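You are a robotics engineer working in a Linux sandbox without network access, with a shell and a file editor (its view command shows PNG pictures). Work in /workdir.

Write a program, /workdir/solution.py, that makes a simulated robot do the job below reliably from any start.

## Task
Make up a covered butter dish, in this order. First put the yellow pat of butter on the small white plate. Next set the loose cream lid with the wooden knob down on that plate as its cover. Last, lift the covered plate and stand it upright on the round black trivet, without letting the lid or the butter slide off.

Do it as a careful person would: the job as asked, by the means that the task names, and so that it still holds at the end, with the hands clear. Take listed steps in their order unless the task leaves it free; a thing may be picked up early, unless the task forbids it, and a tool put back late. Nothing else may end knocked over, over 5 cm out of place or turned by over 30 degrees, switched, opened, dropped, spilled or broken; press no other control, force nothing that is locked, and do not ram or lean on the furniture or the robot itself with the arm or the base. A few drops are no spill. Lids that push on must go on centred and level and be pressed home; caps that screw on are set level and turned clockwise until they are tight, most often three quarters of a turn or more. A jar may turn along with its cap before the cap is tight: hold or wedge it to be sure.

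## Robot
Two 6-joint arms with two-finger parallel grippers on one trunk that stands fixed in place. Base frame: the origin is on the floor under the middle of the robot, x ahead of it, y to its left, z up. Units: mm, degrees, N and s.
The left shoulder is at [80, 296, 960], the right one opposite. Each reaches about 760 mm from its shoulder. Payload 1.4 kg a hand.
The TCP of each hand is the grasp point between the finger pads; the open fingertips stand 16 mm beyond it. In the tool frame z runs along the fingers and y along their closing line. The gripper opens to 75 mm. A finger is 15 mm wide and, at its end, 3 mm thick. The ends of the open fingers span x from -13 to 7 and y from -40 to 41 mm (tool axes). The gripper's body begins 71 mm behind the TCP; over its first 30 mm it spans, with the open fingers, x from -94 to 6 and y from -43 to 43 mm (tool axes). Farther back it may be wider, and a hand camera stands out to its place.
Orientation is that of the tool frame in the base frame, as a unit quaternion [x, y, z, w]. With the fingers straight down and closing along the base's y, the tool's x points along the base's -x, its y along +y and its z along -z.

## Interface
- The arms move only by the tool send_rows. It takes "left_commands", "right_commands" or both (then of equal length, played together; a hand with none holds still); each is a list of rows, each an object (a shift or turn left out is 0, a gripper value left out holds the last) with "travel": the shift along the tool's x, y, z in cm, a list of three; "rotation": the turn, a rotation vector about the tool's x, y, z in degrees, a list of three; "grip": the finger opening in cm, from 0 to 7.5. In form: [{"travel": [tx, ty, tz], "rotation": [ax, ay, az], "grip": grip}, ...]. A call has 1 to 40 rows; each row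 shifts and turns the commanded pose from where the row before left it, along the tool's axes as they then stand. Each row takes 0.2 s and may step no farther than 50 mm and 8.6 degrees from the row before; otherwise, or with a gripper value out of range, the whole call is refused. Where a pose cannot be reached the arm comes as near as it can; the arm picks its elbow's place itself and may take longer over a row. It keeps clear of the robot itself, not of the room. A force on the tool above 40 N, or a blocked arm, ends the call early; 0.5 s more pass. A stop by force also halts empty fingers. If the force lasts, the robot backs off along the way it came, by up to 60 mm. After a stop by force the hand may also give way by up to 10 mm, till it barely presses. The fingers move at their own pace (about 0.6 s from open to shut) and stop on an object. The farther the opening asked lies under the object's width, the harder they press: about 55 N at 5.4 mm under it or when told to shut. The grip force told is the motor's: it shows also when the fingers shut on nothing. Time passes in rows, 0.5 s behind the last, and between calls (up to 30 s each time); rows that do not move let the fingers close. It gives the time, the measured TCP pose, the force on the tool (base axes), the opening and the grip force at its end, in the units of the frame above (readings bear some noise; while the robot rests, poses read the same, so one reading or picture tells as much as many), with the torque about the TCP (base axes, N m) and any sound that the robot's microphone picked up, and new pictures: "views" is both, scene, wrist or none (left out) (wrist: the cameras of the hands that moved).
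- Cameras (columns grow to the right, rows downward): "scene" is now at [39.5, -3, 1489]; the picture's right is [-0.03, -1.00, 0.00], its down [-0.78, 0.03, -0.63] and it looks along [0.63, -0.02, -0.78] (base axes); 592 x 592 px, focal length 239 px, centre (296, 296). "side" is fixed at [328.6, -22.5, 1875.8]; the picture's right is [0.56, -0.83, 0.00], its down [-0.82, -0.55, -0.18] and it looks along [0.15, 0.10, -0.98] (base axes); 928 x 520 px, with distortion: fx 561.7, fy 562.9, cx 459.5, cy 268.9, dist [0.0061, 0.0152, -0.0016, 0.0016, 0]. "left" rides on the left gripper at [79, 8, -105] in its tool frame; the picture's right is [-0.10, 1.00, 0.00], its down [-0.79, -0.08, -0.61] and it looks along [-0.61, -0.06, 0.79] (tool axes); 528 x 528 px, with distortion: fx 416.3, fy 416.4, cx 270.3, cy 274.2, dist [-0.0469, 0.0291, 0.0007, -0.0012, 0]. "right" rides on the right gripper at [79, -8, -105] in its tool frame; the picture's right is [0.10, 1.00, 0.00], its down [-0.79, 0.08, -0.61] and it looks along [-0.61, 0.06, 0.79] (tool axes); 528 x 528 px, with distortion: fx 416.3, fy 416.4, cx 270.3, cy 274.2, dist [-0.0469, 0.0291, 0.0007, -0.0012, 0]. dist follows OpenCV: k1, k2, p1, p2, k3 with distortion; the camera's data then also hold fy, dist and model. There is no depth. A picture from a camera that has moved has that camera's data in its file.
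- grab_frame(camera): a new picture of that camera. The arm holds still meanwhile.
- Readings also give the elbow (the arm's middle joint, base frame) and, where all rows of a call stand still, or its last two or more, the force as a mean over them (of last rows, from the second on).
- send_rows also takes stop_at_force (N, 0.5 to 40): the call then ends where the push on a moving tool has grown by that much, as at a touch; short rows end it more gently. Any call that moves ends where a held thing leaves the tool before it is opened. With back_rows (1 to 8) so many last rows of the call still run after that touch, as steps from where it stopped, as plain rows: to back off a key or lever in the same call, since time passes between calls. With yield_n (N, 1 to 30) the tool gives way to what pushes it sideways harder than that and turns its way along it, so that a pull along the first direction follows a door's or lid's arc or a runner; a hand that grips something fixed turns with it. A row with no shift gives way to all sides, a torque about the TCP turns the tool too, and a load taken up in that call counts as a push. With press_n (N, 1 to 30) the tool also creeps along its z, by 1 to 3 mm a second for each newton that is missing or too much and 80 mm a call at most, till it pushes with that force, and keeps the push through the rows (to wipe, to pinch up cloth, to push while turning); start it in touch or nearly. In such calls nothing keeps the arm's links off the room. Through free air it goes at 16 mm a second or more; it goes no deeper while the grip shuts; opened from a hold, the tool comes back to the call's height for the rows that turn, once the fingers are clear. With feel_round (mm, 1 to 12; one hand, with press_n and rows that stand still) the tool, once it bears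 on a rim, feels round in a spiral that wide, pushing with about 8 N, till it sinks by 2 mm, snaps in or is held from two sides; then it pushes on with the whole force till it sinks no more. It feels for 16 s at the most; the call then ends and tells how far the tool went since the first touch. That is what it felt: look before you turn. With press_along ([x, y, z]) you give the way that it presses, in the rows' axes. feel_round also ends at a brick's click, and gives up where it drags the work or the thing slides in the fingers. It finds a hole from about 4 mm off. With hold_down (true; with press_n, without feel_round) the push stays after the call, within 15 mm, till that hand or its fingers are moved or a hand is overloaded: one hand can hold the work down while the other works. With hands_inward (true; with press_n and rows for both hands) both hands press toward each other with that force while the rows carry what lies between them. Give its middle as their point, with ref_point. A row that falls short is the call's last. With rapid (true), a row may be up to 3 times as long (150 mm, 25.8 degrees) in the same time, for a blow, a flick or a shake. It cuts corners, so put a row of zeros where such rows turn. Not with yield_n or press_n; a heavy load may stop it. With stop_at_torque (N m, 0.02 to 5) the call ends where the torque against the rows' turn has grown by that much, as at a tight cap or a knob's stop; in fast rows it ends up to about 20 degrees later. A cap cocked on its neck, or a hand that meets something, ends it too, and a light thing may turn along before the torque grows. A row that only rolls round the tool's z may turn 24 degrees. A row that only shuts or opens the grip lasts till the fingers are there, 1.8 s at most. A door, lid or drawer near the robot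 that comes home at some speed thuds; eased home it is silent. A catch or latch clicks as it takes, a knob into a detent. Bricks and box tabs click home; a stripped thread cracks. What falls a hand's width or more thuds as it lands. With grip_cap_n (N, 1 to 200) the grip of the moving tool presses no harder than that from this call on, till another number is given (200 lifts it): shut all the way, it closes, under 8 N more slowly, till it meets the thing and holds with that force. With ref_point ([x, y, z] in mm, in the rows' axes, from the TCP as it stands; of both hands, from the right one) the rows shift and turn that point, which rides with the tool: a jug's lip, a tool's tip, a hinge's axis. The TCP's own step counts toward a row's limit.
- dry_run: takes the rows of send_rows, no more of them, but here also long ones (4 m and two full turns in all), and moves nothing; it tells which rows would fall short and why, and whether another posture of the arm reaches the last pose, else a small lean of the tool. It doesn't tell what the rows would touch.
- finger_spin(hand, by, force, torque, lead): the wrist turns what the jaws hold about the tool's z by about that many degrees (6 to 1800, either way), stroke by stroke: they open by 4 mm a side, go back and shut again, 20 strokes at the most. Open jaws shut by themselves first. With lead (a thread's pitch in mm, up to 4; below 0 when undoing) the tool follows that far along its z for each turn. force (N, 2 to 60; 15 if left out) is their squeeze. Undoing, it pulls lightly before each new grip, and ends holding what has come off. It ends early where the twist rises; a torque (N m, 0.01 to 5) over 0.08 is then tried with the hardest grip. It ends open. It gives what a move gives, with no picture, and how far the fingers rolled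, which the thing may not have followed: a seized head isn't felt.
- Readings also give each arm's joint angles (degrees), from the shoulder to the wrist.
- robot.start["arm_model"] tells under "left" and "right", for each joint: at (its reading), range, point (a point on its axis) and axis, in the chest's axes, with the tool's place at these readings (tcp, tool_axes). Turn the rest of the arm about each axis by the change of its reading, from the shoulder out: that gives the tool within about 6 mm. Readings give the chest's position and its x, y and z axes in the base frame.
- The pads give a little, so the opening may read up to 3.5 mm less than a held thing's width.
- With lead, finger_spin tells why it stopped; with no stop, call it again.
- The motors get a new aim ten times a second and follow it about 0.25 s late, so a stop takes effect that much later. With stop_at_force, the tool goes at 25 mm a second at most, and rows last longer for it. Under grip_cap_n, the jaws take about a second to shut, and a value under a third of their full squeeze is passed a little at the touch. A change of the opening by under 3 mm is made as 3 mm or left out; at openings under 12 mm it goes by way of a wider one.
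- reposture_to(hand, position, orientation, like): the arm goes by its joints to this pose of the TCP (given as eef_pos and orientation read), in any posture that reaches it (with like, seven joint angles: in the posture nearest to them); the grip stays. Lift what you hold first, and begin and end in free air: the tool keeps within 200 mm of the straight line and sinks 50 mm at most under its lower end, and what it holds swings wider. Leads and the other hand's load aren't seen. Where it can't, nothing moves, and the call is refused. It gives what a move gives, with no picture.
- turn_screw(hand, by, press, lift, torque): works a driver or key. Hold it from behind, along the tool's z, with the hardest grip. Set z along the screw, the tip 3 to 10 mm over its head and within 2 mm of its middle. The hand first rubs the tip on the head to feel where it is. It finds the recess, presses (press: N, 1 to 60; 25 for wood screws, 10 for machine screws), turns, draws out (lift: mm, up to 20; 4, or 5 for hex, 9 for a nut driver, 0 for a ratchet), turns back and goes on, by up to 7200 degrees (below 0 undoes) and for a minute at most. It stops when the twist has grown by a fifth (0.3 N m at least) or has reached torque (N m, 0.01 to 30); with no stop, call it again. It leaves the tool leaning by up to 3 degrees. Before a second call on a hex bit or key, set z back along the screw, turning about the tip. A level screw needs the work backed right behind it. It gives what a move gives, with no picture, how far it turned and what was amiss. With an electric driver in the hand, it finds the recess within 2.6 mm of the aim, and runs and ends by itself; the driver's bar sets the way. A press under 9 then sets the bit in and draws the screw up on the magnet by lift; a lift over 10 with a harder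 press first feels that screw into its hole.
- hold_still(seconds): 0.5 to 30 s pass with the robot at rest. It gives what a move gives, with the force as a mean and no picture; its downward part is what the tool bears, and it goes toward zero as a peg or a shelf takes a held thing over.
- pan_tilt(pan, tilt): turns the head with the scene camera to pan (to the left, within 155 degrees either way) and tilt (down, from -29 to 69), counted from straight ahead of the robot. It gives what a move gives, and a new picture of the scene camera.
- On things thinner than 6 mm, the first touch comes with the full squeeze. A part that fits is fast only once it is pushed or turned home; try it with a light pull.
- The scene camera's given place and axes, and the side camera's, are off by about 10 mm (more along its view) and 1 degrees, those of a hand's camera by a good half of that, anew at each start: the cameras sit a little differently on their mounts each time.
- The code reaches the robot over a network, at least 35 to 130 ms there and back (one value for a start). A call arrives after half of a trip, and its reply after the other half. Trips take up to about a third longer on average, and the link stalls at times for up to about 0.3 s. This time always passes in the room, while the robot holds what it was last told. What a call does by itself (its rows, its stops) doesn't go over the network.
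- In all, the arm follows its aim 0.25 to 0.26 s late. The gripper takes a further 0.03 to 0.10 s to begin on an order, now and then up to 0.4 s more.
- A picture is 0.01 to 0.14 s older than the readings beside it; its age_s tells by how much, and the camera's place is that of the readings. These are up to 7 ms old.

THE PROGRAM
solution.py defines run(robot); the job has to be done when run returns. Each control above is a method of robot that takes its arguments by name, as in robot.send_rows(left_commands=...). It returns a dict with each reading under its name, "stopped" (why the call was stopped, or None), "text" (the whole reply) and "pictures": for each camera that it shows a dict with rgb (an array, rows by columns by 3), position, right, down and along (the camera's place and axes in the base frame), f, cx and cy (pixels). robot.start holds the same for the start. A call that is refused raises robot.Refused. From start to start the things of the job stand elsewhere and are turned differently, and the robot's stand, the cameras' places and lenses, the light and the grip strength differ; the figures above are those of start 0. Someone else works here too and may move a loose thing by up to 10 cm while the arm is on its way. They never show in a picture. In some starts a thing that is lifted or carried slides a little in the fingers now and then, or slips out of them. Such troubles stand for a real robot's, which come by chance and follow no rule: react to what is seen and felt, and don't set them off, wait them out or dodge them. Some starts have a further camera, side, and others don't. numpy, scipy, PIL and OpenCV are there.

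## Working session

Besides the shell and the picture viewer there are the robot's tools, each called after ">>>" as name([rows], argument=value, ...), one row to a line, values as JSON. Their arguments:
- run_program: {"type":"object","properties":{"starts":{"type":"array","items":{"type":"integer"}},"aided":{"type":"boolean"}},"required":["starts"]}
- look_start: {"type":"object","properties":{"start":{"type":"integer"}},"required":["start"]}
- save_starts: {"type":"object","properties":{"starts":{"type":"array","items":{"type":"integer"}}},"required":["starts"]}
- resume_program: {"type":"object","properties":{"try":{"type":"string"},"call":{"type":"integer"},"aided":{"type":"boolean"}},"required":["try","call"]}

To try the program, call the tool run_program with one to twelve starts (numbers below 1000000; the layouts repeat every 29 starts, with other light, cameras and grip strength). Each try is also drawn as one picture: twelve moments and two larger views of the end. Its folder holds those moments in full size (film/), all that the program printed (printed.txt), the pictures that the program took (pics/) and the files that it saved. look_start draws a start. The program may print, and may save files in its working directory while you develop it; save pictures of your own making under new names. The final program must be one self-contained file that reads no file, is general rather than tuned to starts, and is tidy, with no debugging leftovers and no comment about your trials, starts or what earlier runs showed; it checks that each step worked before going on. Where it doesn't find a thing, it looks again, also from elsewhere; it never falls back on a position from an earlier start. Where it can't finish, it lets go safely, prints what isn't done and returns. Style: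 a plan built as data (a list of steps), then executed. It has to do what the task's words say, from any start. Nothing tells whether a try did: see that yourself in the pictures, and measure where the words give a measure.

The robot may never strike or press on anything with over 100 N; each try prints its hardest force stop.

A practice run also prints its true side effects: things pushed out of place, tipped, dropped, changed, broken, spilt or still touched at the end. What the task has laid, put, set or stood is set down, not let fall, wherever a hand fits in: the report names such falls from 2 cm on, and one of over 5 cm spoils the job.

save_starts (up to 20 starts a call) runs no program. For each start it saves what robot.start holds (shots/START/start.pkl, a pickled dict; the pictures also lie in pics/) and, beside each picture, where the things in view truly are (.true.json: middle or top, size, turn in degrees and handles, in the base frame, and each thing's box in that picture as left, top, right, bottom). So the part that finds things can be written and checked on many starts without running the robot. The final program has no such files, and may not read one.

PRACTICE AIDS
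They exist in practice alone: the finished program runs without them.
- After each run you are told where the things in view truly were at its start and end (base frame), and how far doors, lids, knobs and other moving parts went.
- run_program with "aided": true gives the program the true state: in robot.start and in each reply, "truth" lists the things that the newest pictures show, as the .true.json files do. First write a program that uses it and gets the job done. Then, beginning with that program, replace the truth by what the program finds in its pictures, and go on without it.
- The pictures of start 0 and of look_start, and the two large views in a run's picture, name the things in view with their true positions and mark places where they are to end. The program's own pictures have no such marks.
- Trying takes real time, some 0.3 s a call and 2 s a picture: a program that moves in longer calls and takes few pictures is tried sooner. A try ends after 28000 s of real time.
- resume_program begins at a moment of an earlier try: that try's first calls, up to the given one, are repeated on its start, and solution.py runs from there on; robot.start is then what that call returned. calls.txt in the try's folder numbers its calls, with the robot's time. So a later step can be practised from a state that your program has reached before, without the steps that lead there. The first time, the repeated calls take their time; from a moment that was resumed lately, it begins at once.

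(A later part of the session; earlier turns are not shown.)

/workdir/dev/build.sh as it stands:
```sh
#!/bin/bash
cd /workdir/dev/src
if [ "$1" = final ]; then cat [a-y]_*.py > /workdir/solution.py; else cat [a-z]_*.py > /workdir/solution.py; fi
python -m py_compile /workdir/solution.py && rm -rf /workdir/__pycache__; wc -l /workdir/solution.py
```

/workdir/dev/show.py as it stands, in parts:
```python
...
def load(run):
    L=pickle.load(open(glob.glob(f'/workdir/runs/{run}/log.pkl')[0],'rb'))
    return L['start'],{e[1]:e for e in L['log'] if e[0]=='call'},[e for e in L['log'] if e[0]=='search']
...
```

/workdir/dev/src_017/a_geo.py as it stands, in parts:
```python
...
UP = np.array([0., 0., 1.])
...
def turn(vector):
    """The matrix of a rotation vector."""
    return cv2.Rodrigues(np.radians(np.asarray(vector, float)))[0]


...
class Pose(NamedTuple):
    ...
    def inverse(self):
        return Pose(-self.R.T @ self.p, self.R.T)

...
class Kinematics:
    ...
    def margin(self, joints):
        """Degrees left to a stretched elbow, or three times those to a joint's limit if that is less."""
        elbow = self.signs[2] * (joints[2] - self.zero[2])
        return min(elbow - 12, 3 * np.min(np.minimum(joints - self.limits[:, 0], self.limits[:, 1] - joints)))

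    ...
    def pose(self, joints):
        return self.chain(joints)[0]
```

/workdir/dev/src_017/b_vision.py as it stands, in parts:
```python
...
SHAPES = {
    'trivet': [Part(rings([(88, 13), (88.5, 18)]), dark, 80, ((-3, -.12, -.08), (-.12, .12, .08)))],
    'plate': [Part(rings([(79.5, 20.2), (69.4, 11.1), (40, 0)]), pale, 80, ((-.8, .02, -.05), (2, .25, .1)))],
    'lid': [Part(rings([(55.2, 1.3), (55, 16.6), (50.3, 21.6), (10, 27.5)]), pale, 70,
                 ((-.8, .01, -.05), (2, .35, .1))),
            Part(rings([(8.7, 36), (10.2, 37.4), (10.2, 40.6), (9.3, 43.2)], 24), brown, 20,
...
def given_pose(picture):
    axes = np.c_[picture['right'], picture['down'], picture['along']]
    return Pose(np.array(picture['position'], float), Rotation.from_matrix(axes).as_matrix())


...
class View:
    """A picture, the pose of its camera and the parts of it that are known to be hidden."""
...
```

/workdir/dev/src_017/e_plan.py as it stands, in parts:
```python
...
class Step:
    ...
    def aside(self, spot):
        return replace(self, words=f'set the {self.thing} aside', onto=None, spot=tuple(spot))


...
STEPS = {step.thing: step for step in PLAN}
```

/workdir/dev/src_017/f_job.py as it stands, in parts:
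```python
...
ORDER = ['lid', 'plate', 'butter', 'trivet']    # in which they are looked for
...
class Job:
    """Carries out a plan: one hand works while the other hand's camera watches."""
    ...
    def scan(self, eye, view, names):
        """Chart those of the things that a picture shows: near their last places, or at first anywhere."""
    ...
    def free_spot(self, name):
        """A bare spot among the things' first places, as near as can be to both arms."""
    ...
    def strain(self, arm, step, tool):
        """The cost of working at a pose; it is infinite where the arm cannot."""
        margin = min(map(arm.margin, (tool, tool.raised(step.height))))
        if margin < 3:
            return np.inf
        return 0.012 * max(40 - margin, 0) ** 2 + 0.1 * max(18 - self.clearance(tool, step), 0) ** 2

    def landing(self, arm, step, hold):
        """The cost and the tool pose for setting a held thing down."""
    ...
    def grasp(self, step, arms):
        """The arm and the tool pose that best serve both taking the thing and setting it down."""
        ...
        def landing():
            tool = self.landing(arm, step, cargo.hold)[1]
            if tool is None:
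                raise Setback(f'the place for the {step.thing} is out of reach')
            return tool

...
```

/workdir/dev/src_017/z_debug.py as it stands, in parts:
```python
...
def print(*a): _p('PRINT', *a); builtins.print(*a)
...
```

>>> run_program(starts=[20,21,22,23,24,25,26,27,28,7310], aided=false)

```text
start 20: the program ran to its end; ended at 248 s after 166 calls; force stops 0; side effects: none; picture: runs/018_start20/film.png
truly, at the start (base frame, mm): butter pat middle [546.0, -176.0, 921.0]; butter plate top [599.0, -41.0, 916.0], turned 86.0 degrees; lid middle [640.0, 188.0, 932.0], turned -90.0 degrees; side plate middle [599.0, -41.0, 920.0], turned 86.0 degrees; trivet top [800.0, -72.0, 928.0], turned -5.0 degrees; oven mode dial middle [474.0, -412.0, 817.0], turned to 0.0 degrees (shut 0.0, open 270.0); front left hob knob middle [638.0, -478.0, 924.0], turned to 0.0 degrees (shut 0.0, open 180.0); cherry pie middle [685.0, 438.0, 939.0], turned -90.0 degrees; back left hob knob middle [638.0, -568.0, 924.0], turned to 0.0 degrees (shut 0.0, open 180.0); baking unit top drawer middle [731.0, 190.0, 744.0], slid to 0.0 (shut 0.0, open 420.0); back right hob knob middle [638.0, -658.0, 924.0], turned to 0.0 degrees (shut 0.0, open 180.0)
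truly, at the end (base frame, mm): butter pat middle [793.0, -65.0, 945.0]; butter plate top [795.0, -69.0, 934.0], turned 78.0 degrees; lid middle [796.0, -67.0, 963.0], turned -119.0 degrees; side plate middle [795.0, -69.0, 938.0], turned 78.0 degrees; trivet top [800.0, -72.0, 928.0], turned -5.0 degrees; oven mode dial middle [474.0, -412.0, 817.0], turned to 0.0 degrees (shut 0.0, open 270.0); front left hob knob middle [638.0, -478.0, 924.0], turned to 0.0 degrees (shut 0.0, open 180.0); back left hob knob middle [638.0, -568.0, 924.0], turned to 0.0 degrees (shut 0.0, open 180.0); oven temperature dial middle [474.0, -752.0, 817.0], turned to 0.0 degrees (shut 0.0, open 260.0)
truly, parts that move: oven mode dial turns from 0 (shut) to 270 (open) degrees: 0 at the start, 0 to 0 on the way, 0 at the end; front left hob knob turns from 0 (shut) to 180 (open) degrees: 0 at the start, 0 to 0 on the way, 0 at the end; back left hob knob turns from 0 (shut) to 180 (open) degrees: 0 at the start, 0 to 0 on the way, 0 at the end; baking unit top drawer slides from 0 (shut) to 420 (open) mm: 0 at the start, 0 to 0 on the way, 0 at the end; back right hob knob turns from 0 (shut) to 180 (open) degrees: 0 at the start, 0 to 0 on the way, 0 at the end; oven temperature dial turns from 0 (shut) to 260 (open) degrees: 0 at the start, 0 to 0 on the way, 0 at the end
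Setback: the left arm was stopped: stopped in row 7 (left hand): the held thing left the tool; the commanded pose is now the measured one
The covered dish is on the trivet.

start 21: the program ran to its end; ended at 194 s after 136 calls; force stops 0; side effects: none; picture: runs/018_start21/film.png
truly, at the start (base frame, mm): butter pat middle [504.0, -97.0, 921.0]; butter plate top [549.0, 35.0, 916.0], turned -102.0 degrees; lid middle [512.0, 220.0, 932.0], turned -90.0 degrees; side plate middle [549.0, 35.0, 920.0], turned -102.0 degrees; trivet top [792.0, 40.0, 928.0], turned 104.0 degrees; oven mode dial middle [424.0, -462.0, 817.0], turned to 0.0 degrees (shut 0.0, open 270.0); cherry pie middle [557.0, 470.0, 939.0], turned -90.0 degrees; baking unit top drawer middle [681.0, 140.0, 744.0], slid to 0.0 (shut 0.0, open 420.0)
truly, at the end (base frame, mm): butter pat middle [789.0, 40.0, 945.0]; butter plate top [787.0, 40.0, 934.0], turned -93.0 degrees; lid middle [788.0, 41.0, 964.0], turned -96.0 degrees; side plate middle [787.0, 40.0, 938.0], turned -93.0 degrees; trivet top [792.0, 40.0, 928.0], turned 104.0 degrees; oven mode dial middle [424.0, -462.0, 817.0], turned to 0.0 degrees (shut 0.0, open 270.0); cherry pie middle [557.0, 470.0, 939.0], turned -90.0 degrees; white pie dish middle [557.0, 470.0, 932.0], turned -90.0 degrees; front left hob knob middle [588.0, -528.0, 924.0], turned to 0.0 degrees (shut 0.0, open 180.0); back left hob knob middle [588.0, -618.0, 924.0], turned to 0.0 degrees (shut 0.0, open 180.0); pastry strip middle [458.0, 797.0, 916.0]; back right hob knob middle [588.0, -708.0, 924.0], turned to 0.0 degrees (shut 0.0, open 180.0); pastry strip middle [505.0, 796.0, 916.0]
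truly, parts that move: oven mode dial turns from 0 (shut) to 270 (open) degrees: 0 at the start, 0 to 0 on the way, 0 at the end; baking unit top drawer slides from 0 (shut) to 420 (open) mm: 0 at the start, 0 to 0 on the way, 0 at the end; front left hob knob turns from 0 (shut) to 180 (open) degrees: 0 at the start, 0 to 0 on the way, 0 at the end; back left hob knob turns from 0 (shut) to 180 (open) degrees: 0 at the start, 0 to 0 on the way, 0 at the end; back right hob knob turns from 0 (shut) to 180 (open) degrees: 0 at the start, 0 to 0 on the way, 0 at the end
The covered dish is on the trivet.

start 22: the program ran to its end; ended at 197 s after 140 calls; force stops 0; side effects: none; picture: runs/018_start22/film.png
truly, at the start (base frame, mm): butter pat middle [592.0, -269.0, 921.0]; butter plate top [564.0, -20.0, 916.0], turned -90.0 degrees; lid middle [564.0, 170.0, 932.0], turned -90.0 degrees; side plate middle [564.0, -20.0, 920.0], turned -90.0 degrees; trivet top [814.0, -124.0, 928.0], turned 58.0 degrees; oven mode dial middle [474.0, -512.0, 817.0], turned to 0.0 degrees (shut 0.0, open 270.0); white pie dish middle [609.0, 420.0, 932.0], turned -90.0 degrees; cherry pie middle [609.0, 420.0, 939.0], turned -90.0 degrees; front left hob knob middle [638.0, -578.0, 924.0], turned to 0.0 degrees (shut 0.0, open 180.0); baking unit top drawer middle [731.0, 90.0, 744.0], slid to 0.0 (shut 0.0, open 420.0); back left hob knob middle [638.0, -668.0, 924.0], turned to 0.0 degrees (shut 0.0, open 180.0)
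truly, at the end (base frame, mm): butter pat middle [811.0, -120.0, 945.0]; butter plate top [802.0, -118.0, 934.0], turned -106.0 degrees; lid middle [800.0, -124.0, 963.0], turned -122.0 degrees; side plate middle [802.0, -118.0, 938.0], turned -106.0 degrees; trivet top [814.0, -124.0, 928.0], turned 58.0 degrees; oven mode dial middle [474.0, -512.0, 817.0], turned to 0.0 degrees (shut 0.0, open 270.0); cherry pie middle [609.0, 420.0, 939.0], turned -90.0 degrees; white pie dish middle [609.0, 420.0, 932.0], turned -90.0 degrees; pastry strip middle [510.0, 747.0, 916.0]; front left hob knob middle [638.0, -578.0, 924.0], turned to 0.0 degrees (shut 0.0, open 180.0); pastry strip middle [557.0, 746.0, 916.0]
truly, parts that move: oven mode dial turns from 0 (shut) to 270 (open) degrees: 0 at the start, 0 to 0 on the way, 0 at the end; front left hob knob turns from 0 (shut) to 180 (open) degrees: 0 at the start, 0 to 0 on the way, 0 at the end; baking unit top drawer slides from 0 (shut) to 420 (open) mm: 0 at the start, 0 to 0 on the way, 0 at the end; back left hob knob turns from 0 (shut) to 180 (open) degrees: 0 at the start, 0 to 0 on the way, 0 at the end
The covered dish is on the trivet.

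start 23: the program ran to its end; ended at 197 s after 141 calls; force stops 0; side effects: none; picture: runs/018_start23/film.png
truly, at the start (base frame, mm): butter pat middle [618.0, -383.0, 921.0]; butter plate top [501.0, -178.0, 916.0], turned 22.0 degrees; lid middle [540.0, 19.0, 932.0], turned -90.0 degrees; side plate middle [501.0, -178.0, 920.0], turned 22.0 degrees; trivet top [836.0, -250.0, 928.0], turned -2.0 degrees; white pie dish middle [585.0, 269.0, 932.0], turned -90.0 degrees; cherry pie middle [585.0, 269.0, 939.0], turned -90.0 degrees; pastry strip middle [486.0, 596.0, 916.0]; pastry strip middle [577.0, 599.0, 916.0]; pastry strip middle [626.0, 596.0, 916.0]; front left hob knob middle [538.0, -678.0, 924.0], turned to 0.0 degrees (shut 0.0, open 180.0)
truly, at the end (base frame, mm): butter pat middle [828.0, -243.0, 945.0]; butter plate top [826.0, -244.0, 934.0], turned 10.0 degrees; lid middle [822.0, -241.0, 964.0], turned -119.0 degrees; side plate middle [826.0, -244.0, 938.0], turned 10.0 degrees; trivet top [836.0, -250.0, 928.0], turned -2.0 degrees; oven mode dial middle [374.0, -612.0, 817.0], turned to 0.0 degrees (shut 0.0, open 270.0); pastry strip middle [486.0, 596.0, 916.0]; pastry strip middle [533.0, 595.0, 916.0]; front left hob knob middle [538.0, -678.0, 924.0], turned to 0.0 degrees (shut 0.0, open 180.0); pastry strip middle [577.0, 599.0, 916.0]; cherry pie middle [585.0, 269.0, 939.0], turned -90.0 degrees; white pie dish middle [585.0, 269.0, 932.0], turned -90.0 degrees; pastry strip middle [626.0, 596.0, 916.0]; back left hob knob middle [538.0, -768.0, 924.0], turned to 0.0 degrees (shut 0.0, open 180.0)
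truly, parts that move: front left hob knob turns from 0 (shut) to 180 (open) degrees: 0 at the start, 0 to 0 on the way, 0 at the end; back left hob knob turns from 0 (shut) to 180 (open) degrees: 0 at the start, 0 to 0 on the way, 0 at the end; oven mode dial turns from 0 (shut) to 270 (open) degrees: 0 at the start, 0 to 0 on the way, 0 at the end; baking unit top drawer slides from 0 (shut) to 420 (open) mm: 0 at the start, 0 to 0 on the way, 0 at the end
The covered dish is on the trivet.

start 24: the program ran to its end; ended at 214 s after 155 calls; force stops 0; side effects: none; picture: runs/018_start24/film.png
truly, at the start (base frame, mm): butter pat middle [428.0, -100.0, 921.0]; butter plate top [413.0, 55.0, 916.0], turned 87.0 degrees; lid middle [522.0, 220.0, 932.0], turned -90.0 degrees; side plate middle [413.0, 55.0, 920.0], turned 87.0 degrees; trivet top [799.0, -68.0, 928.0], turned 50.0 degrees; oven mode dial middle [324.0, -462.0, 817.0], turned to 0.0 degrees (shut 0.0, open 270.0); baking unit top drawer middle [581.0, 140.0, 744.0], slid to 0.0 (shut 0.0, open 420.0); white pie dish middle [567.0, 470.0, 932.0], turned -90.0 degrees; cherry pie middle [567.0, 470.0, 939.0], turned -90.0 degrees
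truly, at the end (base frame, mm): butter pat middle [790.0, -63.0, 945.0]; butter plate top [789.0, -63.0, 934.0], turned 59.0 degrees; lid middle [787.0, -65.0, 963.0], turned -139.0 degrees; side plate middle [789.0, -63.0, 938.0], turned 59.0 degrees; trivet top [799.0, -68.0, 928.0], turned 50.0 degrees; oven mode dial middle [324.0, -462.0, 817.0], turned to 0.0 degrees (shut 0.0, open 270.0); front left hob knob middle [488.0, -528.0, 924.0], turned to 0.0 degrees (shut 0.0, open 180.0); back left hob knob middle [488.0, -618.0, 924.0], turned to 0.0 degrees (shut 0.0, open 180.0); cherry pie middle [567.0, 470.0, 939.0], turned -90.0 degrees; white pie dish middle [567.0, 470.0, 932.0], turned -90.0 degrees; back right hob knob middle [488.0, -708.0, 924.0], turned to 0.0 degrees (shut 0.0, open 180.0); oven temperature dial middle [324.0, -802.0, 817.0], turned to 0.0 degrees (shut 0.0, open 260.0); pastry strip middle [467.0, 797.0, 916.0]; front right hob knob middle [488.0, -798.0, 924.0], turned to 0.0 degrees (shut 0.0, open 180.0)
truly, parts that move: oven mode dial turns from 0 (shut) to 270 (open) degrees: 0 at the start, 0 to 0 on the way, 0 at the end; baking unit top drawer slides from 0 (shut) to 420 (open) mm: 0 at the start, 0 to 0 on the way, 0 at the end; back right hob knob turns from 0 (shut) to 180 (open) degrees: 0 at the start, 0 to 0 on the way, 0 at the end; front right hob knob turns from 0 (shut) to 180 (open) degrees: 0 at the start, 0 to 0 on the way, 0 at the end; front left hob knob turns from 0 (shut) to 180 (open) degrees: 0 at the start, 0 to 0 on the way, 0 at the end; back left hob knob turns from 0 (shut) to 180 (open) degrees: 0 at the start, 0 to 0 on the way, 0 at the end; oven temperature dial turns from 0 (shut) to 260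 (open) degrees: 0 at the start, 0 to 0 on the way, 0 at the end
The covered dish is on the trivet.

start 25: the program ran to its end; ended at 312 s after 213 calls; force stops 0; side effects: none; picture: runs/018_start25/film.png
truly, at the start (base frame, mm): butter pat middle [593.0, -299.0, 921.0]; butter plate top [431.0, -257.0, 916.0], turned 37.0 degrees; lid middle [490.0, 69.0, 932.0], turned -90.0 degrees; side plate middle [431.0, -257.0, 920.0], turned 37.0 degrees; trivet top [745.0, -70.0, 928.0], turned -88.0 degrees; oven mode dial middle [324.0, -562.0, 817.0], turned to 0.0 degrees (shut 0.0, open 270.0); white pie dish middle [535.0, 319.0, 932.0], turned -90.0 degrees; cherry pie middle [535.0, 319.0, 939.0], turned -90.0 degrees; front left hob knob middle [488.0, -628.0, 924.0], turned to 0.0 degrees (shut 0.0, open 180.0); baking unit top drawer middle [581.0, 40.0, 744.0], slid to 0.0 (shut 0.0, open 420.0); back left hob knob middle [488.0, -718.0, 924.0], turned to 0.0 degrees (shut 0.0, open 180.0)
truly, at the end (base frame, mm): butter pat middle [742.0, -70.0, 945.0]; butter plate top [740.0, -70.0, 934.0], turned 50.0 degrees; lid middle [735.0, -67.0, 964.0], turned -115.0 degrees; side plate middle [740.0, -70.0, 938.0], turned 50.0 degrees; trivet top [745.0, -70.0, 928.0], turned -88.0 degrees; oven mode dial middle [324.0, -562.0, 817.0], turned to 0.0 degrees (shut 0.0, open 270.0); pastry strip middle [436.0, 646.0, 916.0]; front left hob knob middle [488.0, -628.0, 924.0], turned to 0.0 degrees (shut 0.0, open 180.0); pastry strip middle [483.0, 645.0, 916.0]; cherry pie middle [535.0, 319.0, 939.0], turned -90.0 degrees; white pie dish middle [535.0, 319.0, 932.0], turned -90.0 degrees; pastry strip middle [527.0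, 649.0, 916.0]; back left hob knob middle [488.0, -718.0, 924.0], turned to 0.0 degrees (shut 0.0, open 180.0); pastry strip middle [576.0, 646.0, 916.0]; baking sheet middle [600.0, 647.0, 919.0], turned 0.0 degrees; back right hob knob middle [488.0, -808.0, 924.0], turned to 0.0 degrees (shut 0.0, open 180.0)
truly, parts that move: oven mode dial turns from 0 (shut) to 270 (open) degrees: 0 at the start, 0 to 0 on the way, 0 at the end; front left hob knob turns from 0 (shut) to 180 (open) degrees: 0 at the start, 0 to 0 on the way, 0 at the end; baking unit top drawer slides from 0 (shut) to 420 (open) mm: 0 at the start, 0 to 0 on the way, 0 at the end; back left hob knob turns from 0 (shut) to 180 (open) degrees: 0 at the start, 0 to 0 on the way, 0 at the end; back right hob knob turns from 0 (shut) to 180 (open) degrees: 0 at the start, 0 to 0 on the way, 0 at the end
Setback: the plate has tipped in the fingers
The covered dish is on the trivet.

start 26: the program ran to its end; ended at 301 s after 132 calls; force stops 0; side effects: lid was let fall 3 cm into its place; picture: runs/018_start26/film.png
truly, at the start (base frame, mm): butter pat middle [641.0, -198.0, 921.0]; butter plate top [521.0, 15.0, 916.0], turned 90.0 degrees; lid middle [540.0, 207.0, 932.0], turned -90.0 degrees; side plate middle [521.0, 15.0, 920.0], turned 90.0 degrees; trivet top [770.0, 17.0, 928.0], turned 145.0 degrees; oven mode dial middle [374.0, -412.0, 817.0], turned to 0.0 degrees (shut 0.0, open 270.0); front left hob knob middle [538.0, -478.0, 924.0], turned to 0.0 degrees (shut 0.0, open 180.0); cherry pie middle [585.0, 457.0, 939.0], turned -90.0 degrees; back left hob knob middle [538.0, -568.0, 924.0], turned to 0.0 degrees (shut 0.0, open 180.0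); baking unit top drawer middle [631.0, 190.0, 744.0], slid to 0.0 (shut 0.0, open 420.0); back right hob knob middle [538.0, -658.0, 924.0], turned to 0.0 degrees (shut 0.0, open 180.0)
truly, at the end (base frame, mm): butter pat middle [524.0, 14.0, 927.0]; butter plate top [521.0, 15.0, 916.0], turned 90.0 degrees; lid middle [543.0, 132.0, 943.0], turned -99.0 degrees; side plate middle [521.0, 15.0, 920.0], turned 90.0 degrees; trivet top [770.0, 17.0, 928.0], turned 145.0 degrees; oven mode dial middle [374.0, -412.0, 817.0], turned to 0.0 degrees (shut 0.0, open 270.0); front left hob knob middle [538.0, -478.0, 924.0], turned to 0.0 degrees (shut 0.0, open 180.0); back left hob knob middle [538.0, -568.0, 924.0], turned to 0.0 degrees (shut 0.0, open 180.0); cherry pie middle [585.0, 457.0, 939.0], turned -90.0 degrees; white pie dish middle [585.0, 457.0, 932.0], turned -90.0 degrees; back right hob knob middle [538.0, -658.0, 924.0], turned to 0.0 degrees (shut 0.0, open 180.0); oven temperature dial middle [374.0, -752.0, 817.0], turned to 0.0 degrees (shut 0.0, open 260.0); pastry strip middle [486.0, 784.0, 916.0]; front right hob knob middle [538.0, -748.0, 924.0], turned to 0.0 degrees (shut 0.0, open 180.0)
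truly, parts that move: oven mode dial turns from 0 (shut) to 270 (open) degrees: 0 at the start, 0 to 0 on the way, 0 at the end; front left hob knob turns from 0 (shut) to 180 (open) degrees: 0 at the start, 0 to 0 on the way, 0 at the end; back left hob knob turns from 0 (shut) to 180 (open) degrees: 0 at the start, 0 to 0 on the way, 0 at the end; baking unit top drawer slides from 0 (shut) to 420 (open) mm: 0 at the start, 0 to 0 on the way, 0 at the end; back right hob knob turns from 0 (shut) to 180 (open) degrees: 0 at the start, 0 to 0 on the way, 0 at the end; oven temperature dial turns from 0 (shut) to 260 (open) degrees: 0 at the start, 0 to 0 on the way, 0 at the end; front right hob knob turns from 0 (shut) to 180 (open) degrees: 0 at the start, 0 to 0 on the way, 0 at the end
Setback: the left arm was stopped: stopped in row 10 (left hand): the held thing left the tool; the commanded pose is now the measured one
Setback: no arm can reach far enough to set the lid aside
Setback: no arm can reach far enough to set the lid aside
Setback: no arm can reach far enough to set the lid aside
Setback: no arm can reach far enough to set the lid aside
Setback: no arm can reach far enough to set the lid aside
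Setback: no arm can reach far enough to set the lid aside
Setback: no arm can reach far enough to set the lid aside
Setback: no arm can reach far enough to set the lid aside
Setback: no arm can reach far enough to set the lid aside
Setback: no arm can reach far enough to set the lid aside
Not done: cover the plate with the lid; stand the covered plate on the trivet

start 27: the program ran to its end; ended at 198 s after 141 calls; force stops 0; side effects: none; picture: runs/018_start27/film.png
truly, at the start (base frame, mm): butter pat middle [486.0, -278.0, 921.0]; butter plate top [468.0, -12.0, 916.0], turned 6.0 degrees; lid middle [487.0, 170.0, 932.0], turned -90.0 degrees; side plate middle [468.0, -12.0, 920.0], turned 6.0 degrees; trivet top [781.0, -100.0, 928.0], turned 157.0 degrees; oven mode dial middle [374.0, -512.0, 817.0], turned to 0.0 degrees (shut 0.0, open 270.0); white pie dish middle [532.0, 420.0, 932.0], turned -90.0 degrees; cherry pie middle [532.0, 420.0, 939.0], turned -90.0 degrees; front left hob knob middle [538.0, -578.0, 924.0], turned to 0.0 degrees (shut 0.0, open 180.0); baking unit top drawer middle [631.0, 90.0, 744.0], slid to 0.0 (shut 0.0, open 420.0); back left hob knob middle [538.0, -668.0, 924.0], turned to 0.0 degrees (shut 0.0, open 180.0)
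truly, at the end (base frame, mm): butter pat middle [773.0, -97.0, 945.0]; butter plate top [773.0, -98.0, 934.0], turned -13.0 degrees; lid middle [774.0, -96.0, 964.0], turned -127.0 degrees; side plate middle [773.0, -98.0, 938.0], turned -13.0 degrees; trivet top [781.0, -100.0, 928.0], turned 157.0 degrees; oven mode dial middle [374.0, -512.0, 817.0], turned to 0.0 degrees (shut 0.0, open 270.0); cherry pie middle [532.0, 420.0, 939.0], turned -90.0 degrees; white pie dish middle [532.0, 420.0, 932.0], turned -90.0 degrees; front left hob knob middle [538.0, -578.0, 924.0], turned to 0.0 degrees (shut 0.0, open 180.0); pastry strip middle [433.0, 747.0, 916.0]; back left hob knob middle [538.0, -668.0, 924.0], turned to 0.0 degrees (shut 0.0, open 180.0); pastry strip middle [480.0, 746.0, 916.0]; pastry strip middle [524.0, 750.0, 916.0]; back right hob knob middle [538.0, -758.0, 924.0], turned to 0.0 degrees (shut 0.0, open 180.0)
truly, parts that move: oven mode dial turns from 0 (shut) to 270 (open) degrees: 0 at the start, 0 to 0 on the way, 0 at the end; front left hob knob turns from 0 (shut) to 180 (open) degrees: 0 at the start, 0 to 0 on the way, 0 at the end; baking unit top drawer slides from 0 (shut) to 420 (open) mm: 0 at the start, 0 to 0 on the way, 0 at the end; back left hob knob turns from 0 (shut) to 180 (open) degrees: 0 at the start, 0 to 0 on the way, 0 at the end; back right hob knob turns from 0 (shut) to 180 (open) degrees: 0 at the start, 0 to 0 on the way, 0 at the end
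The covered dish is on the trivet.

start 28: the program ran to its end; ended at 206 s after 144 calls; force stops 0; side effects: none; picture: runs/018_start28/film.png
truly, at the start (base frame, mm): butter pat middle [651.0, -117.0, 921.0]; butter plate top [491.0, 103.0, 916.0], turned -98.0 degrees; lid middle [551.0, 270.0, 932.0], turned -90.0 degrees; side plate middle [491.0, 103.0, 920.0], turned -98.0 degrees; trivet top [806.0, 95.0, 928.0], turned -8.0 degrees; oven mode dial middle [274.0, -412.0, 817.0], turned to 0.0 degrees (shut 0.0, open 270.0); front left hob knob middle [438.0, -478.0, 924.0], turned to 0.0 degrees (shut 0.0, open 180.0); back right hob knob middle [438.0, -658.0, 924.0], turned to 0.0 degrees (shut 0.0, open 180.0); cherry pie middle [596.0, 520.0, 939.0], turned -90.0 degrees; white pie dish middle [596.0, 520.0, 932.0], turned -90.0 degrees; baking unit top drawer middle [531.0, 190.0, 744.0], slid to 0.0 (shut 0.0, open 420.0); hob grate middle [674.0, -434.0, 931.0], turned -90.0 degrees
truly, at the end (base frame, mm): butter pat middle [804.0, 96.0, 945.0]; butter plate top [801.0, 96.0, 934.0], turned -88.0 degrees; lid middle [801.0, 97.0, 963.0], turned -98.0 degrees; side plate middle [801.0, 96.0, 938.0], turned -88.0 degrees; trivet top [806.0, 95.0, 928.0], turned -8.0 degrees; oven mode dial middle [274.0, -412.0, 817.0], turned to 0.0 degrees (shut 0.0, open 270.0); front left hob knob middle [438.0, -478.0, 924.0], turned to 0.0 degrees (shut 0.0, open 180.0); back left hob knob middle [438.0, -568.0, 924.0], turned to 0.0 degrees (shut 0.0, open 180.0); back right hob knob middle [438.0, -658.0, 924.0], turned to 0.0 degrees (shut 0.0, open 180.0); oven temperature dial middle [274.0, -752.0, 817.0],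 turned to 0.0 degrees (shut 0.0, open 260.0); front right hob knob middle [438.0, -748.0, 924.0], turned to 0.0 degrees (shut 0.0, open 180.0); cherry pie middle [596.0, 520.0, 939.0], turned -90.0 degrees; white pie dish middle [596.0, 520.0, 932.0], turned -90.0 degrees; hob grate middle [674.0, -434.0, 931.0], turned -90.0 degrees
truly, parts that move: oven mode dial turns from 0 (shut) to 270 (open) degrees: 0 at the start, 0 to 0 on the way, 0 at the end; front left hob knob turns from 0 (shut) to 180 (open) degrees: 0 at the start, 0 to 0 on the way, 0 at the end; back right hob knob turns from 0 (shut) to 180 (open) degrees: 0 at the start, 0 to 0 on the way, 0 at the end; baking unit top drawer slides from 0 (shut) to 420 (open) mm: 0 at the start, 0 to 0 on the way, 0 at the end; back left hob knob turns from 0 (shut) to 180 (open) degrees: 0 at the start, 0 to 0 on the way, 0 at the end; front right hob knob turns from 0 (shut) to 180 (open) degrees: 0 at the start, 0 to 0 on the way, 0 at the end; baking unit middle drawer slides from 0 (shut) to 420 (open) mm: 0 at the start, 0 to 0 on the way, 0 at the end; oven temperature dial turns from 0 (shut) to 260 (open) degrees: 0 at the start, 0 to 0 on the way, 0 at the end
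The covered dish is on the trivet.

start 7310: the program ran to its end; ended at 205 s after 142 calls; force stops 0; side effects: none; picture: runs/018_start7310/film.png
truly, at the start (base frame, mm): butter pat middle [524.0, -120.0, 921.0]; butter plate top [470.0, 142.0, 916.0], turned -8.0 degrees; lid middle [539.0, 320.0, 932.0], turned -90.0 degrees; side plate middle [470.0, 142.0, 920.0], turned -8.0 degrees; trivet top [800.0, 57.0, 928.0], turned 120.0 degrees; oven mode dial middle [324.0, -362.0, 817.0], turned to 0.0 degrees (shut 0.0, open 270.0); front left hob knob middle [488.0, -428.0, 924.0], turned to 0.0 degrees (shut 0.0, open 180.0); baking unit top drawer middle [581.0, 240.0, 744.0], slid to 0.0 (shut 0.0, open 420.0); back left hob knob middle [488.0, -518.0, 924.0], turned to 0.0 degrees (shut 0.0, open 180.0); back right hob knob middle [488.0, -608.0, 924.0], turned to 0.0 degrees (shut 0.0, open 180.0); cherry pie middle [584.0, 570.0, 939.0], turned -90.0 degrees
truly, at the end (base frame, mm): butter pat middle [802.0, 52.0, 945.0]; butter plate top [789.0, 54.0, 934.0], turned -5.0 degrees; lid middle [786.0, 56.0, 963.0], turned -111.0 degrees; side plate middle [789.0, 54.0, 938.0], turned -5.0 degrees; trivet top [800.0, 57.0, 928.0], turned 120.0 degrees; oven mode dial middle [324.0, -362.0, 817.0], turned to 0.0 degrees (shut 0.0, open 270.0); front left hob knob middle [488.0, -428.0, 924.0], turned to 0.0 degrees (shut 0.0, open 180.0); back left hob knob middle [488.0, -518.0, 924.0], turned to 0.0 degrees (shut 0.0, open 180.0); back right hob knob middle [488.0, -608.0, 924.0], turned to 0.0 degrees (shut 0.0, open 180.0); oven temperature dial middle [324.0, -702.0, 817.0], turned to 0.0 degrees (shut 0.0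, open 260.0); front right hob knob middle [488.0, -698.0, 924.0], turned to 0.0 degrees (shut 0.0, open 180.0); cherry pie middle [584.0, 570.0, 939.0], turned -90.0 degrees; white pie dish middle [584.0, 570.0, 932.0], turned -90.0 degrees
truly, parts that move: oven mode dial turns from 0 (shut) to 270 (open) degrees: 0 at the start, 0 to 0 on the way, 0 at the end; front left hob knob turns from 0 (shut) to 180 (open) degrees: 0 at the start, 0 to 0 on the way, 0 at the end; baking unit top drawer slides from 0 (shut) to 420 (open) mm: 0 at the start, 0 to 0 on the way, 0 at the end; back left hob knob turns from 0 (shut) to 180 (open) degrees: 0 at the start, 0 to 0 on the way, 0 at the end; back right hob knob turns from 0 (shut) to 180 (open) degrees: 0 at the start, 0 to 0 on the way, 0 at the end; oven temperature dial turns from 0 (shut) to 260 (open) degrees: 0 at the start, 0 to 0 on the way, 0 at the end; front right hob knob turns from 0 (shut) to 180 (open) degrees: 0 at the start, 0 to 0 on the way, 0 at the end; baking unit middle drawer slides from 0 (shut) to 420 (open) mm: 0 at the start, 0 to 0 on the way, 0 at the end
The covered dish is on the trivet.
```

View /workdir/runs/018_start26/film.png

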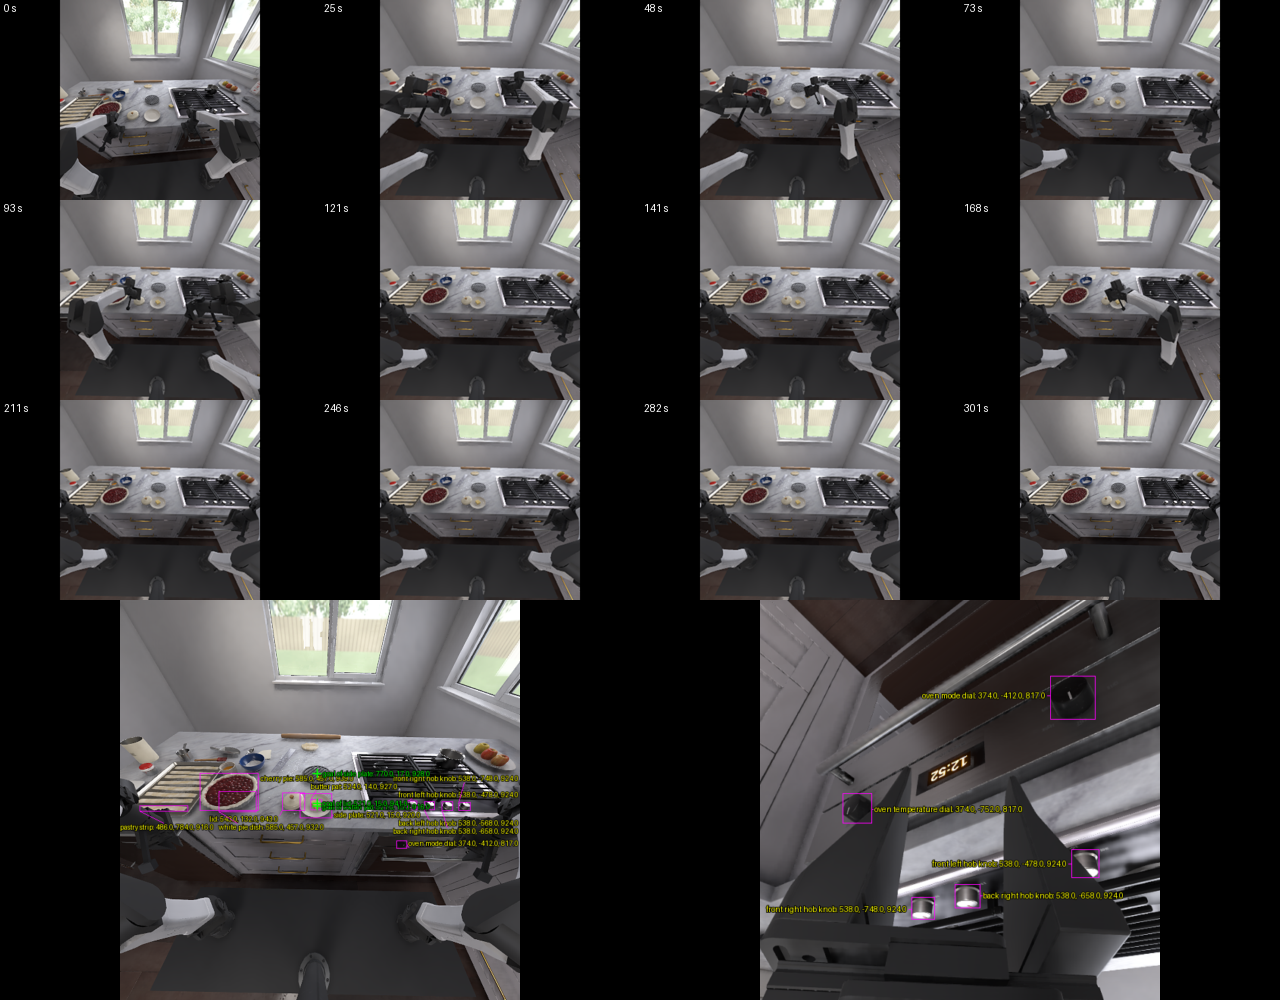

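```bash
cd /workdir/dev; cp /workdir/solution.py /workdir/dev/final_018.py; ./build.sh; ls ../runs/018_start26 ../runs/018_start26/pics | head -20; grep -n 'left the tool' -B2 -A6 ../runs/018_start26/calls.txt | cut -c1-160
```

```text
1359 /workdir/solution.py
../runs/018_start26:
calls.txt
film
film.png
pics
printed.txt
solution.py

../runs/018_start26/pics:
000_left.json
000_left.png
000_right.json
000_right.png
000_scene.json
000_scene.png
000_side.json
000_side.png
006_scene.json
006_scene.png
010_left.json
```

>>> run_program(starts=[26], aided=true)

```text
start 26: the program ran to its end; ended at 195 s after 141 calls; force stops 0; side effects: none; picture: runs/019_start26/film.png
truly, at the start (base frame, mm): butter pat middle [641.0, -198.0, 921.0]; butter plate top [521.0, 15.0, 916.0], turned 90.0 degrees; lid middle [540.0, 207.0, 932.0], turned -90.0 degrees; side plate middle [521.0, 15.0, 920.0], turned 90.0 degrees; trivet top [770.0, 17.0, 928.0], turned 145.0 degrees; oven mode dial middle [374.0, -412.0, 817.0], turned to 0.0 degrees (shut 0.0, open 270.0); front left hob knob middle [538.0, -478.0, 924.0], turned to 0.0 degrees (shut 0.0, open 180.0); cherry pie middle [585.0, 457.0, 939.0], turned -90.0 degrees; back left hob knob middle [538.0, -568.0, 924.0], turned to 0.0 degrees (shut 0.0, open 180.0); baking unit top drawer middle [631.0, 190.0, 744.0], slid to 0.0 (shut 0.0, open 420.0); back right hob knob middle [538.0, -658.0, 924.0], turned to 0.0 degrees (shut 0.0, open 180.0)
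truly, at the end (base frame, mm): butter pat middle [766.0, 17.0, 945.0]; butter plate top [765.0, 17.0, 934.0], turned 100.0 degrees; lid middle [768.0, 18.0, 963.0], turned -98.0 degrees; side plate middle [765.0, 17.0, 938.0], turned 100.0 degrees; trivet top [770.0, 17.0, 928.0], turned 144.0 degrees; oven mode dial middle [374.0, -412.0, 817.0], turned to 0.0 degrees (shut 0.0, open 270.0); front left hob knob middle [538.0, -478.0, 924.0], turned to 0.0 degrees (shut 0.0, open 180.0); back left hob knob middle [538.0, -568.0, 924.0], turned to 0.0 degrees (shut 0.0, open 180.0); cherry pie middle [585.0, 457.0, 939.0], turned -90.0 degrees; white pie dish middle [585.0, 457.0, 932.0], turned -90.0 degrees; back right hob knob middle [538.0, -658.0, 924.0], turned to 0.0 degrees (shut 0.0, open 180.0); oven temperature dial middle [374.0, -752.0, 817.0], turned to 0.0 degrees (shut 0.0, open 260.0); pastry strip middle [486.0, 784.0, 916.0]; front right hob knob middle [538.0, -748.0, 924.0], turned to 0.0 degrees (shut 0.0, open 180.0); pastry strip middle [533.0, 783.0, 916.0]
truly, parts that move: oven mode dial turns from 0 (shut) to 270 (open) degrees: 0 at the start, 0 to 0 on the way, 0 at the end; front left hob knob turns from 0 (shut) to 180 (open) degrees: 0 at the start, 0 to 0 on the way, 0 at the end; back left hob knob turns from 0 (shut) to 180 (open) degrees: 0 at the start, 0 to 0 on the way, 0 at the end; baking unit top drawer slides from 0 (shut) to 420 (open) mm: 0 at the start, 0 to 0 on the way, 0 at the end; back right hob knob turns from 0 (shut) to 180 (open) degrees: 0 at the start, 0 to 0 on the way, 0 at the end; oven temperature dial turns from 0 (shut) to 260 (open) degrees: 0 at the start, 0 to 0 on the way, 0 at the end; front right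 hob knob turns from 0 (shut) to 180 (open) degrees: 0 at the start, 0 to 0 on the way, 0 at the end
The covered dish is on the trivet.
```

```bash
cd /workdir/runs/018_start26; sed -n '58,100p' calls.txt | cut -c1-70 | awk '{printf "%s; ", $0} END{print ""}' | sed 's/  */ /g' | cut -c1-2200; ls pics | grep png | tail -28 | tr '\n' ' '; python -c "
import json;j=json.load(open('pics/'+sorted(__import__('os').listdir('pics'))[-2]));print(j)"
```

```text
58 87.2 s grab_frame; 59 89.0 s send_rows; 60 89.7 s send_rows; 61 89.8 s grab_frame; 62 90.9 s send_rows; 63 91.8 s send_rows; 64 92.6 s send_rows; 65 93.4 s send_rows; 66 93.5 s grab_frame; 67 94.5 s send_rows; 68 95.5 s send_rows; 69 95.6 s grab_frame; 70 98.5 s send_rows; 71 100.7 s send_rows; 72 100.7 s grab_frame; 73 101.0 s grab_frame; 74 104.4 s send_rows; 75 106.1 s send_rows; 76 107.3 s send_rows; 77 109.3 s send_rows; 78 111.3 s send_rows; 79 111.3 s grab_frame; 80 116.0 s send_rows; 81 121.3 s send_rows; 82 122.4 s pan_tilt; 83 126.4 s send_rows; 84 133.2 s send_rows; 85 133.3 s grab_frame; 86 140.6 s send_rows; 87 141.7 s pan_tilt; 88 144.1 s send_rows; 89 150.9 s send_rows; 90 151.0 s grab_frame; 91 158.3 s send_rows; 92 159.4 s pan_tilt; 93 161.7 s send_rows; 94 168.4 s send_rows; 95 168.5 s grab_frame; 96 175.8 s send_rows; 97 176.8 s pan_tilt; 98 179.3 s send_rows; 99 186.1 s send_rows; 100 186.2 s grab_frame; 
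071_left.png 074_left.png 080_left.png 083_left.png 087_left.png 088_right.png 096_left.png 100_scene.png 104_right.png 107_scene.png 111_right.png 113_scene.png 117_right.png 119_scene.png 122_right.png 125_scene.png 128_right.png 131_scene.png 134_right.png 137_scene.png 140_right.png 143_scene.png 146_right.png 149_scene.png 152_right.png 155_scene.png 158_right.png 161_scene.png {'position': [43.0, 0.0, 1493.7], 'right': [-0.0002, -1.0, 0.0], 'down': [-0.7429, 0.0002, -0.6694], 'along': [0.6694, -0.0002, -0.7429], 'f': 220.9, 'cx': 296.0, 'cy': 296.0, 'age_s': 0.051}
```

```bash
cd /workdir/dev; cat > r3.py <<'E'
from lib import *
class R:
    def __init__(s,st): s.start=st
d=pickle.load(open('/workdir/runs/019_start26/log.pkl','rb')); j=Job(R(d['start']))
def pic(n):
    p=json.load(open(f'/workdir/runs/018_start26/pics/{n}.json')); p['rgb']=cv2.imread(f'/workdir/runs/018_start26/pics/{n}.png')[...,::-1]; return p
for n in ('006_scene','100_scene'):
    p=pic(n); j.head.given=given_pose(p); j.overview=View(p,j.head.camera); print(j.scan(j.head,j.overview,ORDER),{k:j.chart.pose(k).p.round() for k in SHAPES},list(j.chart.askew))
spot=j.free_spot('lid'); print('spot',spot)
for tilt in (0,11):
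    if tilt: j.chart.askew['lid']=Pose(j.chart.pose('lid').p+10*UP,turn([-tilt,2,0]))
    for st in (STEPS['lid'],STEPS['lid'].aside(spot)):
        for a in j.arms:
            try: t=j.grasp(st,[a])[1]; print(tilt,st.words,a.name,'margin',round(a.margin(t)),'strain',round(j.strain(a,st,t)),'landing',round(j.landing(a,st,t.inverse()@j.chart.pose('lid'))[0]))
            except Setback: print(tilt,st.words,a.name,'none')
E
python r3.py; grep -c ASKEW ../runs/01[3-7]_*/out.txt | grep -v ':0'
```

```text
['trivet', 'plate', 'lid', 'butter'] {'trivet': array([766.,  15., 908.]), 'plate': array([524.,  17., 908.]), 'lid': array([548., 207., 908.]), 'butter': array([ 640., -199.,  908.])} []
['trivet', 'plate', 'lid', 'butter'] {'trivet': array([765.,  15., 908.]), 'plate': array([523.,  16., 908.]), 'lid': array([557., 133., 908.]), 'butter': array([526.,  15., 914.])} []
spot [547.01 207.34]
0 cover the plate with the lid left margin 55 strain 0 landing 0
0 cover the plate with the lid right margin 24 strain 39 landing 0
0 set the lid aside left margin 46 strain 6 landing 0
0 set the lid aside right none
11 cover the plate with the lid left margin 56 strain 0 landing 0
11 cover the plate with the lid right none
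11 set the lid aside left margin 47 strain 0 landing 0
11 set the lid aside right none
```

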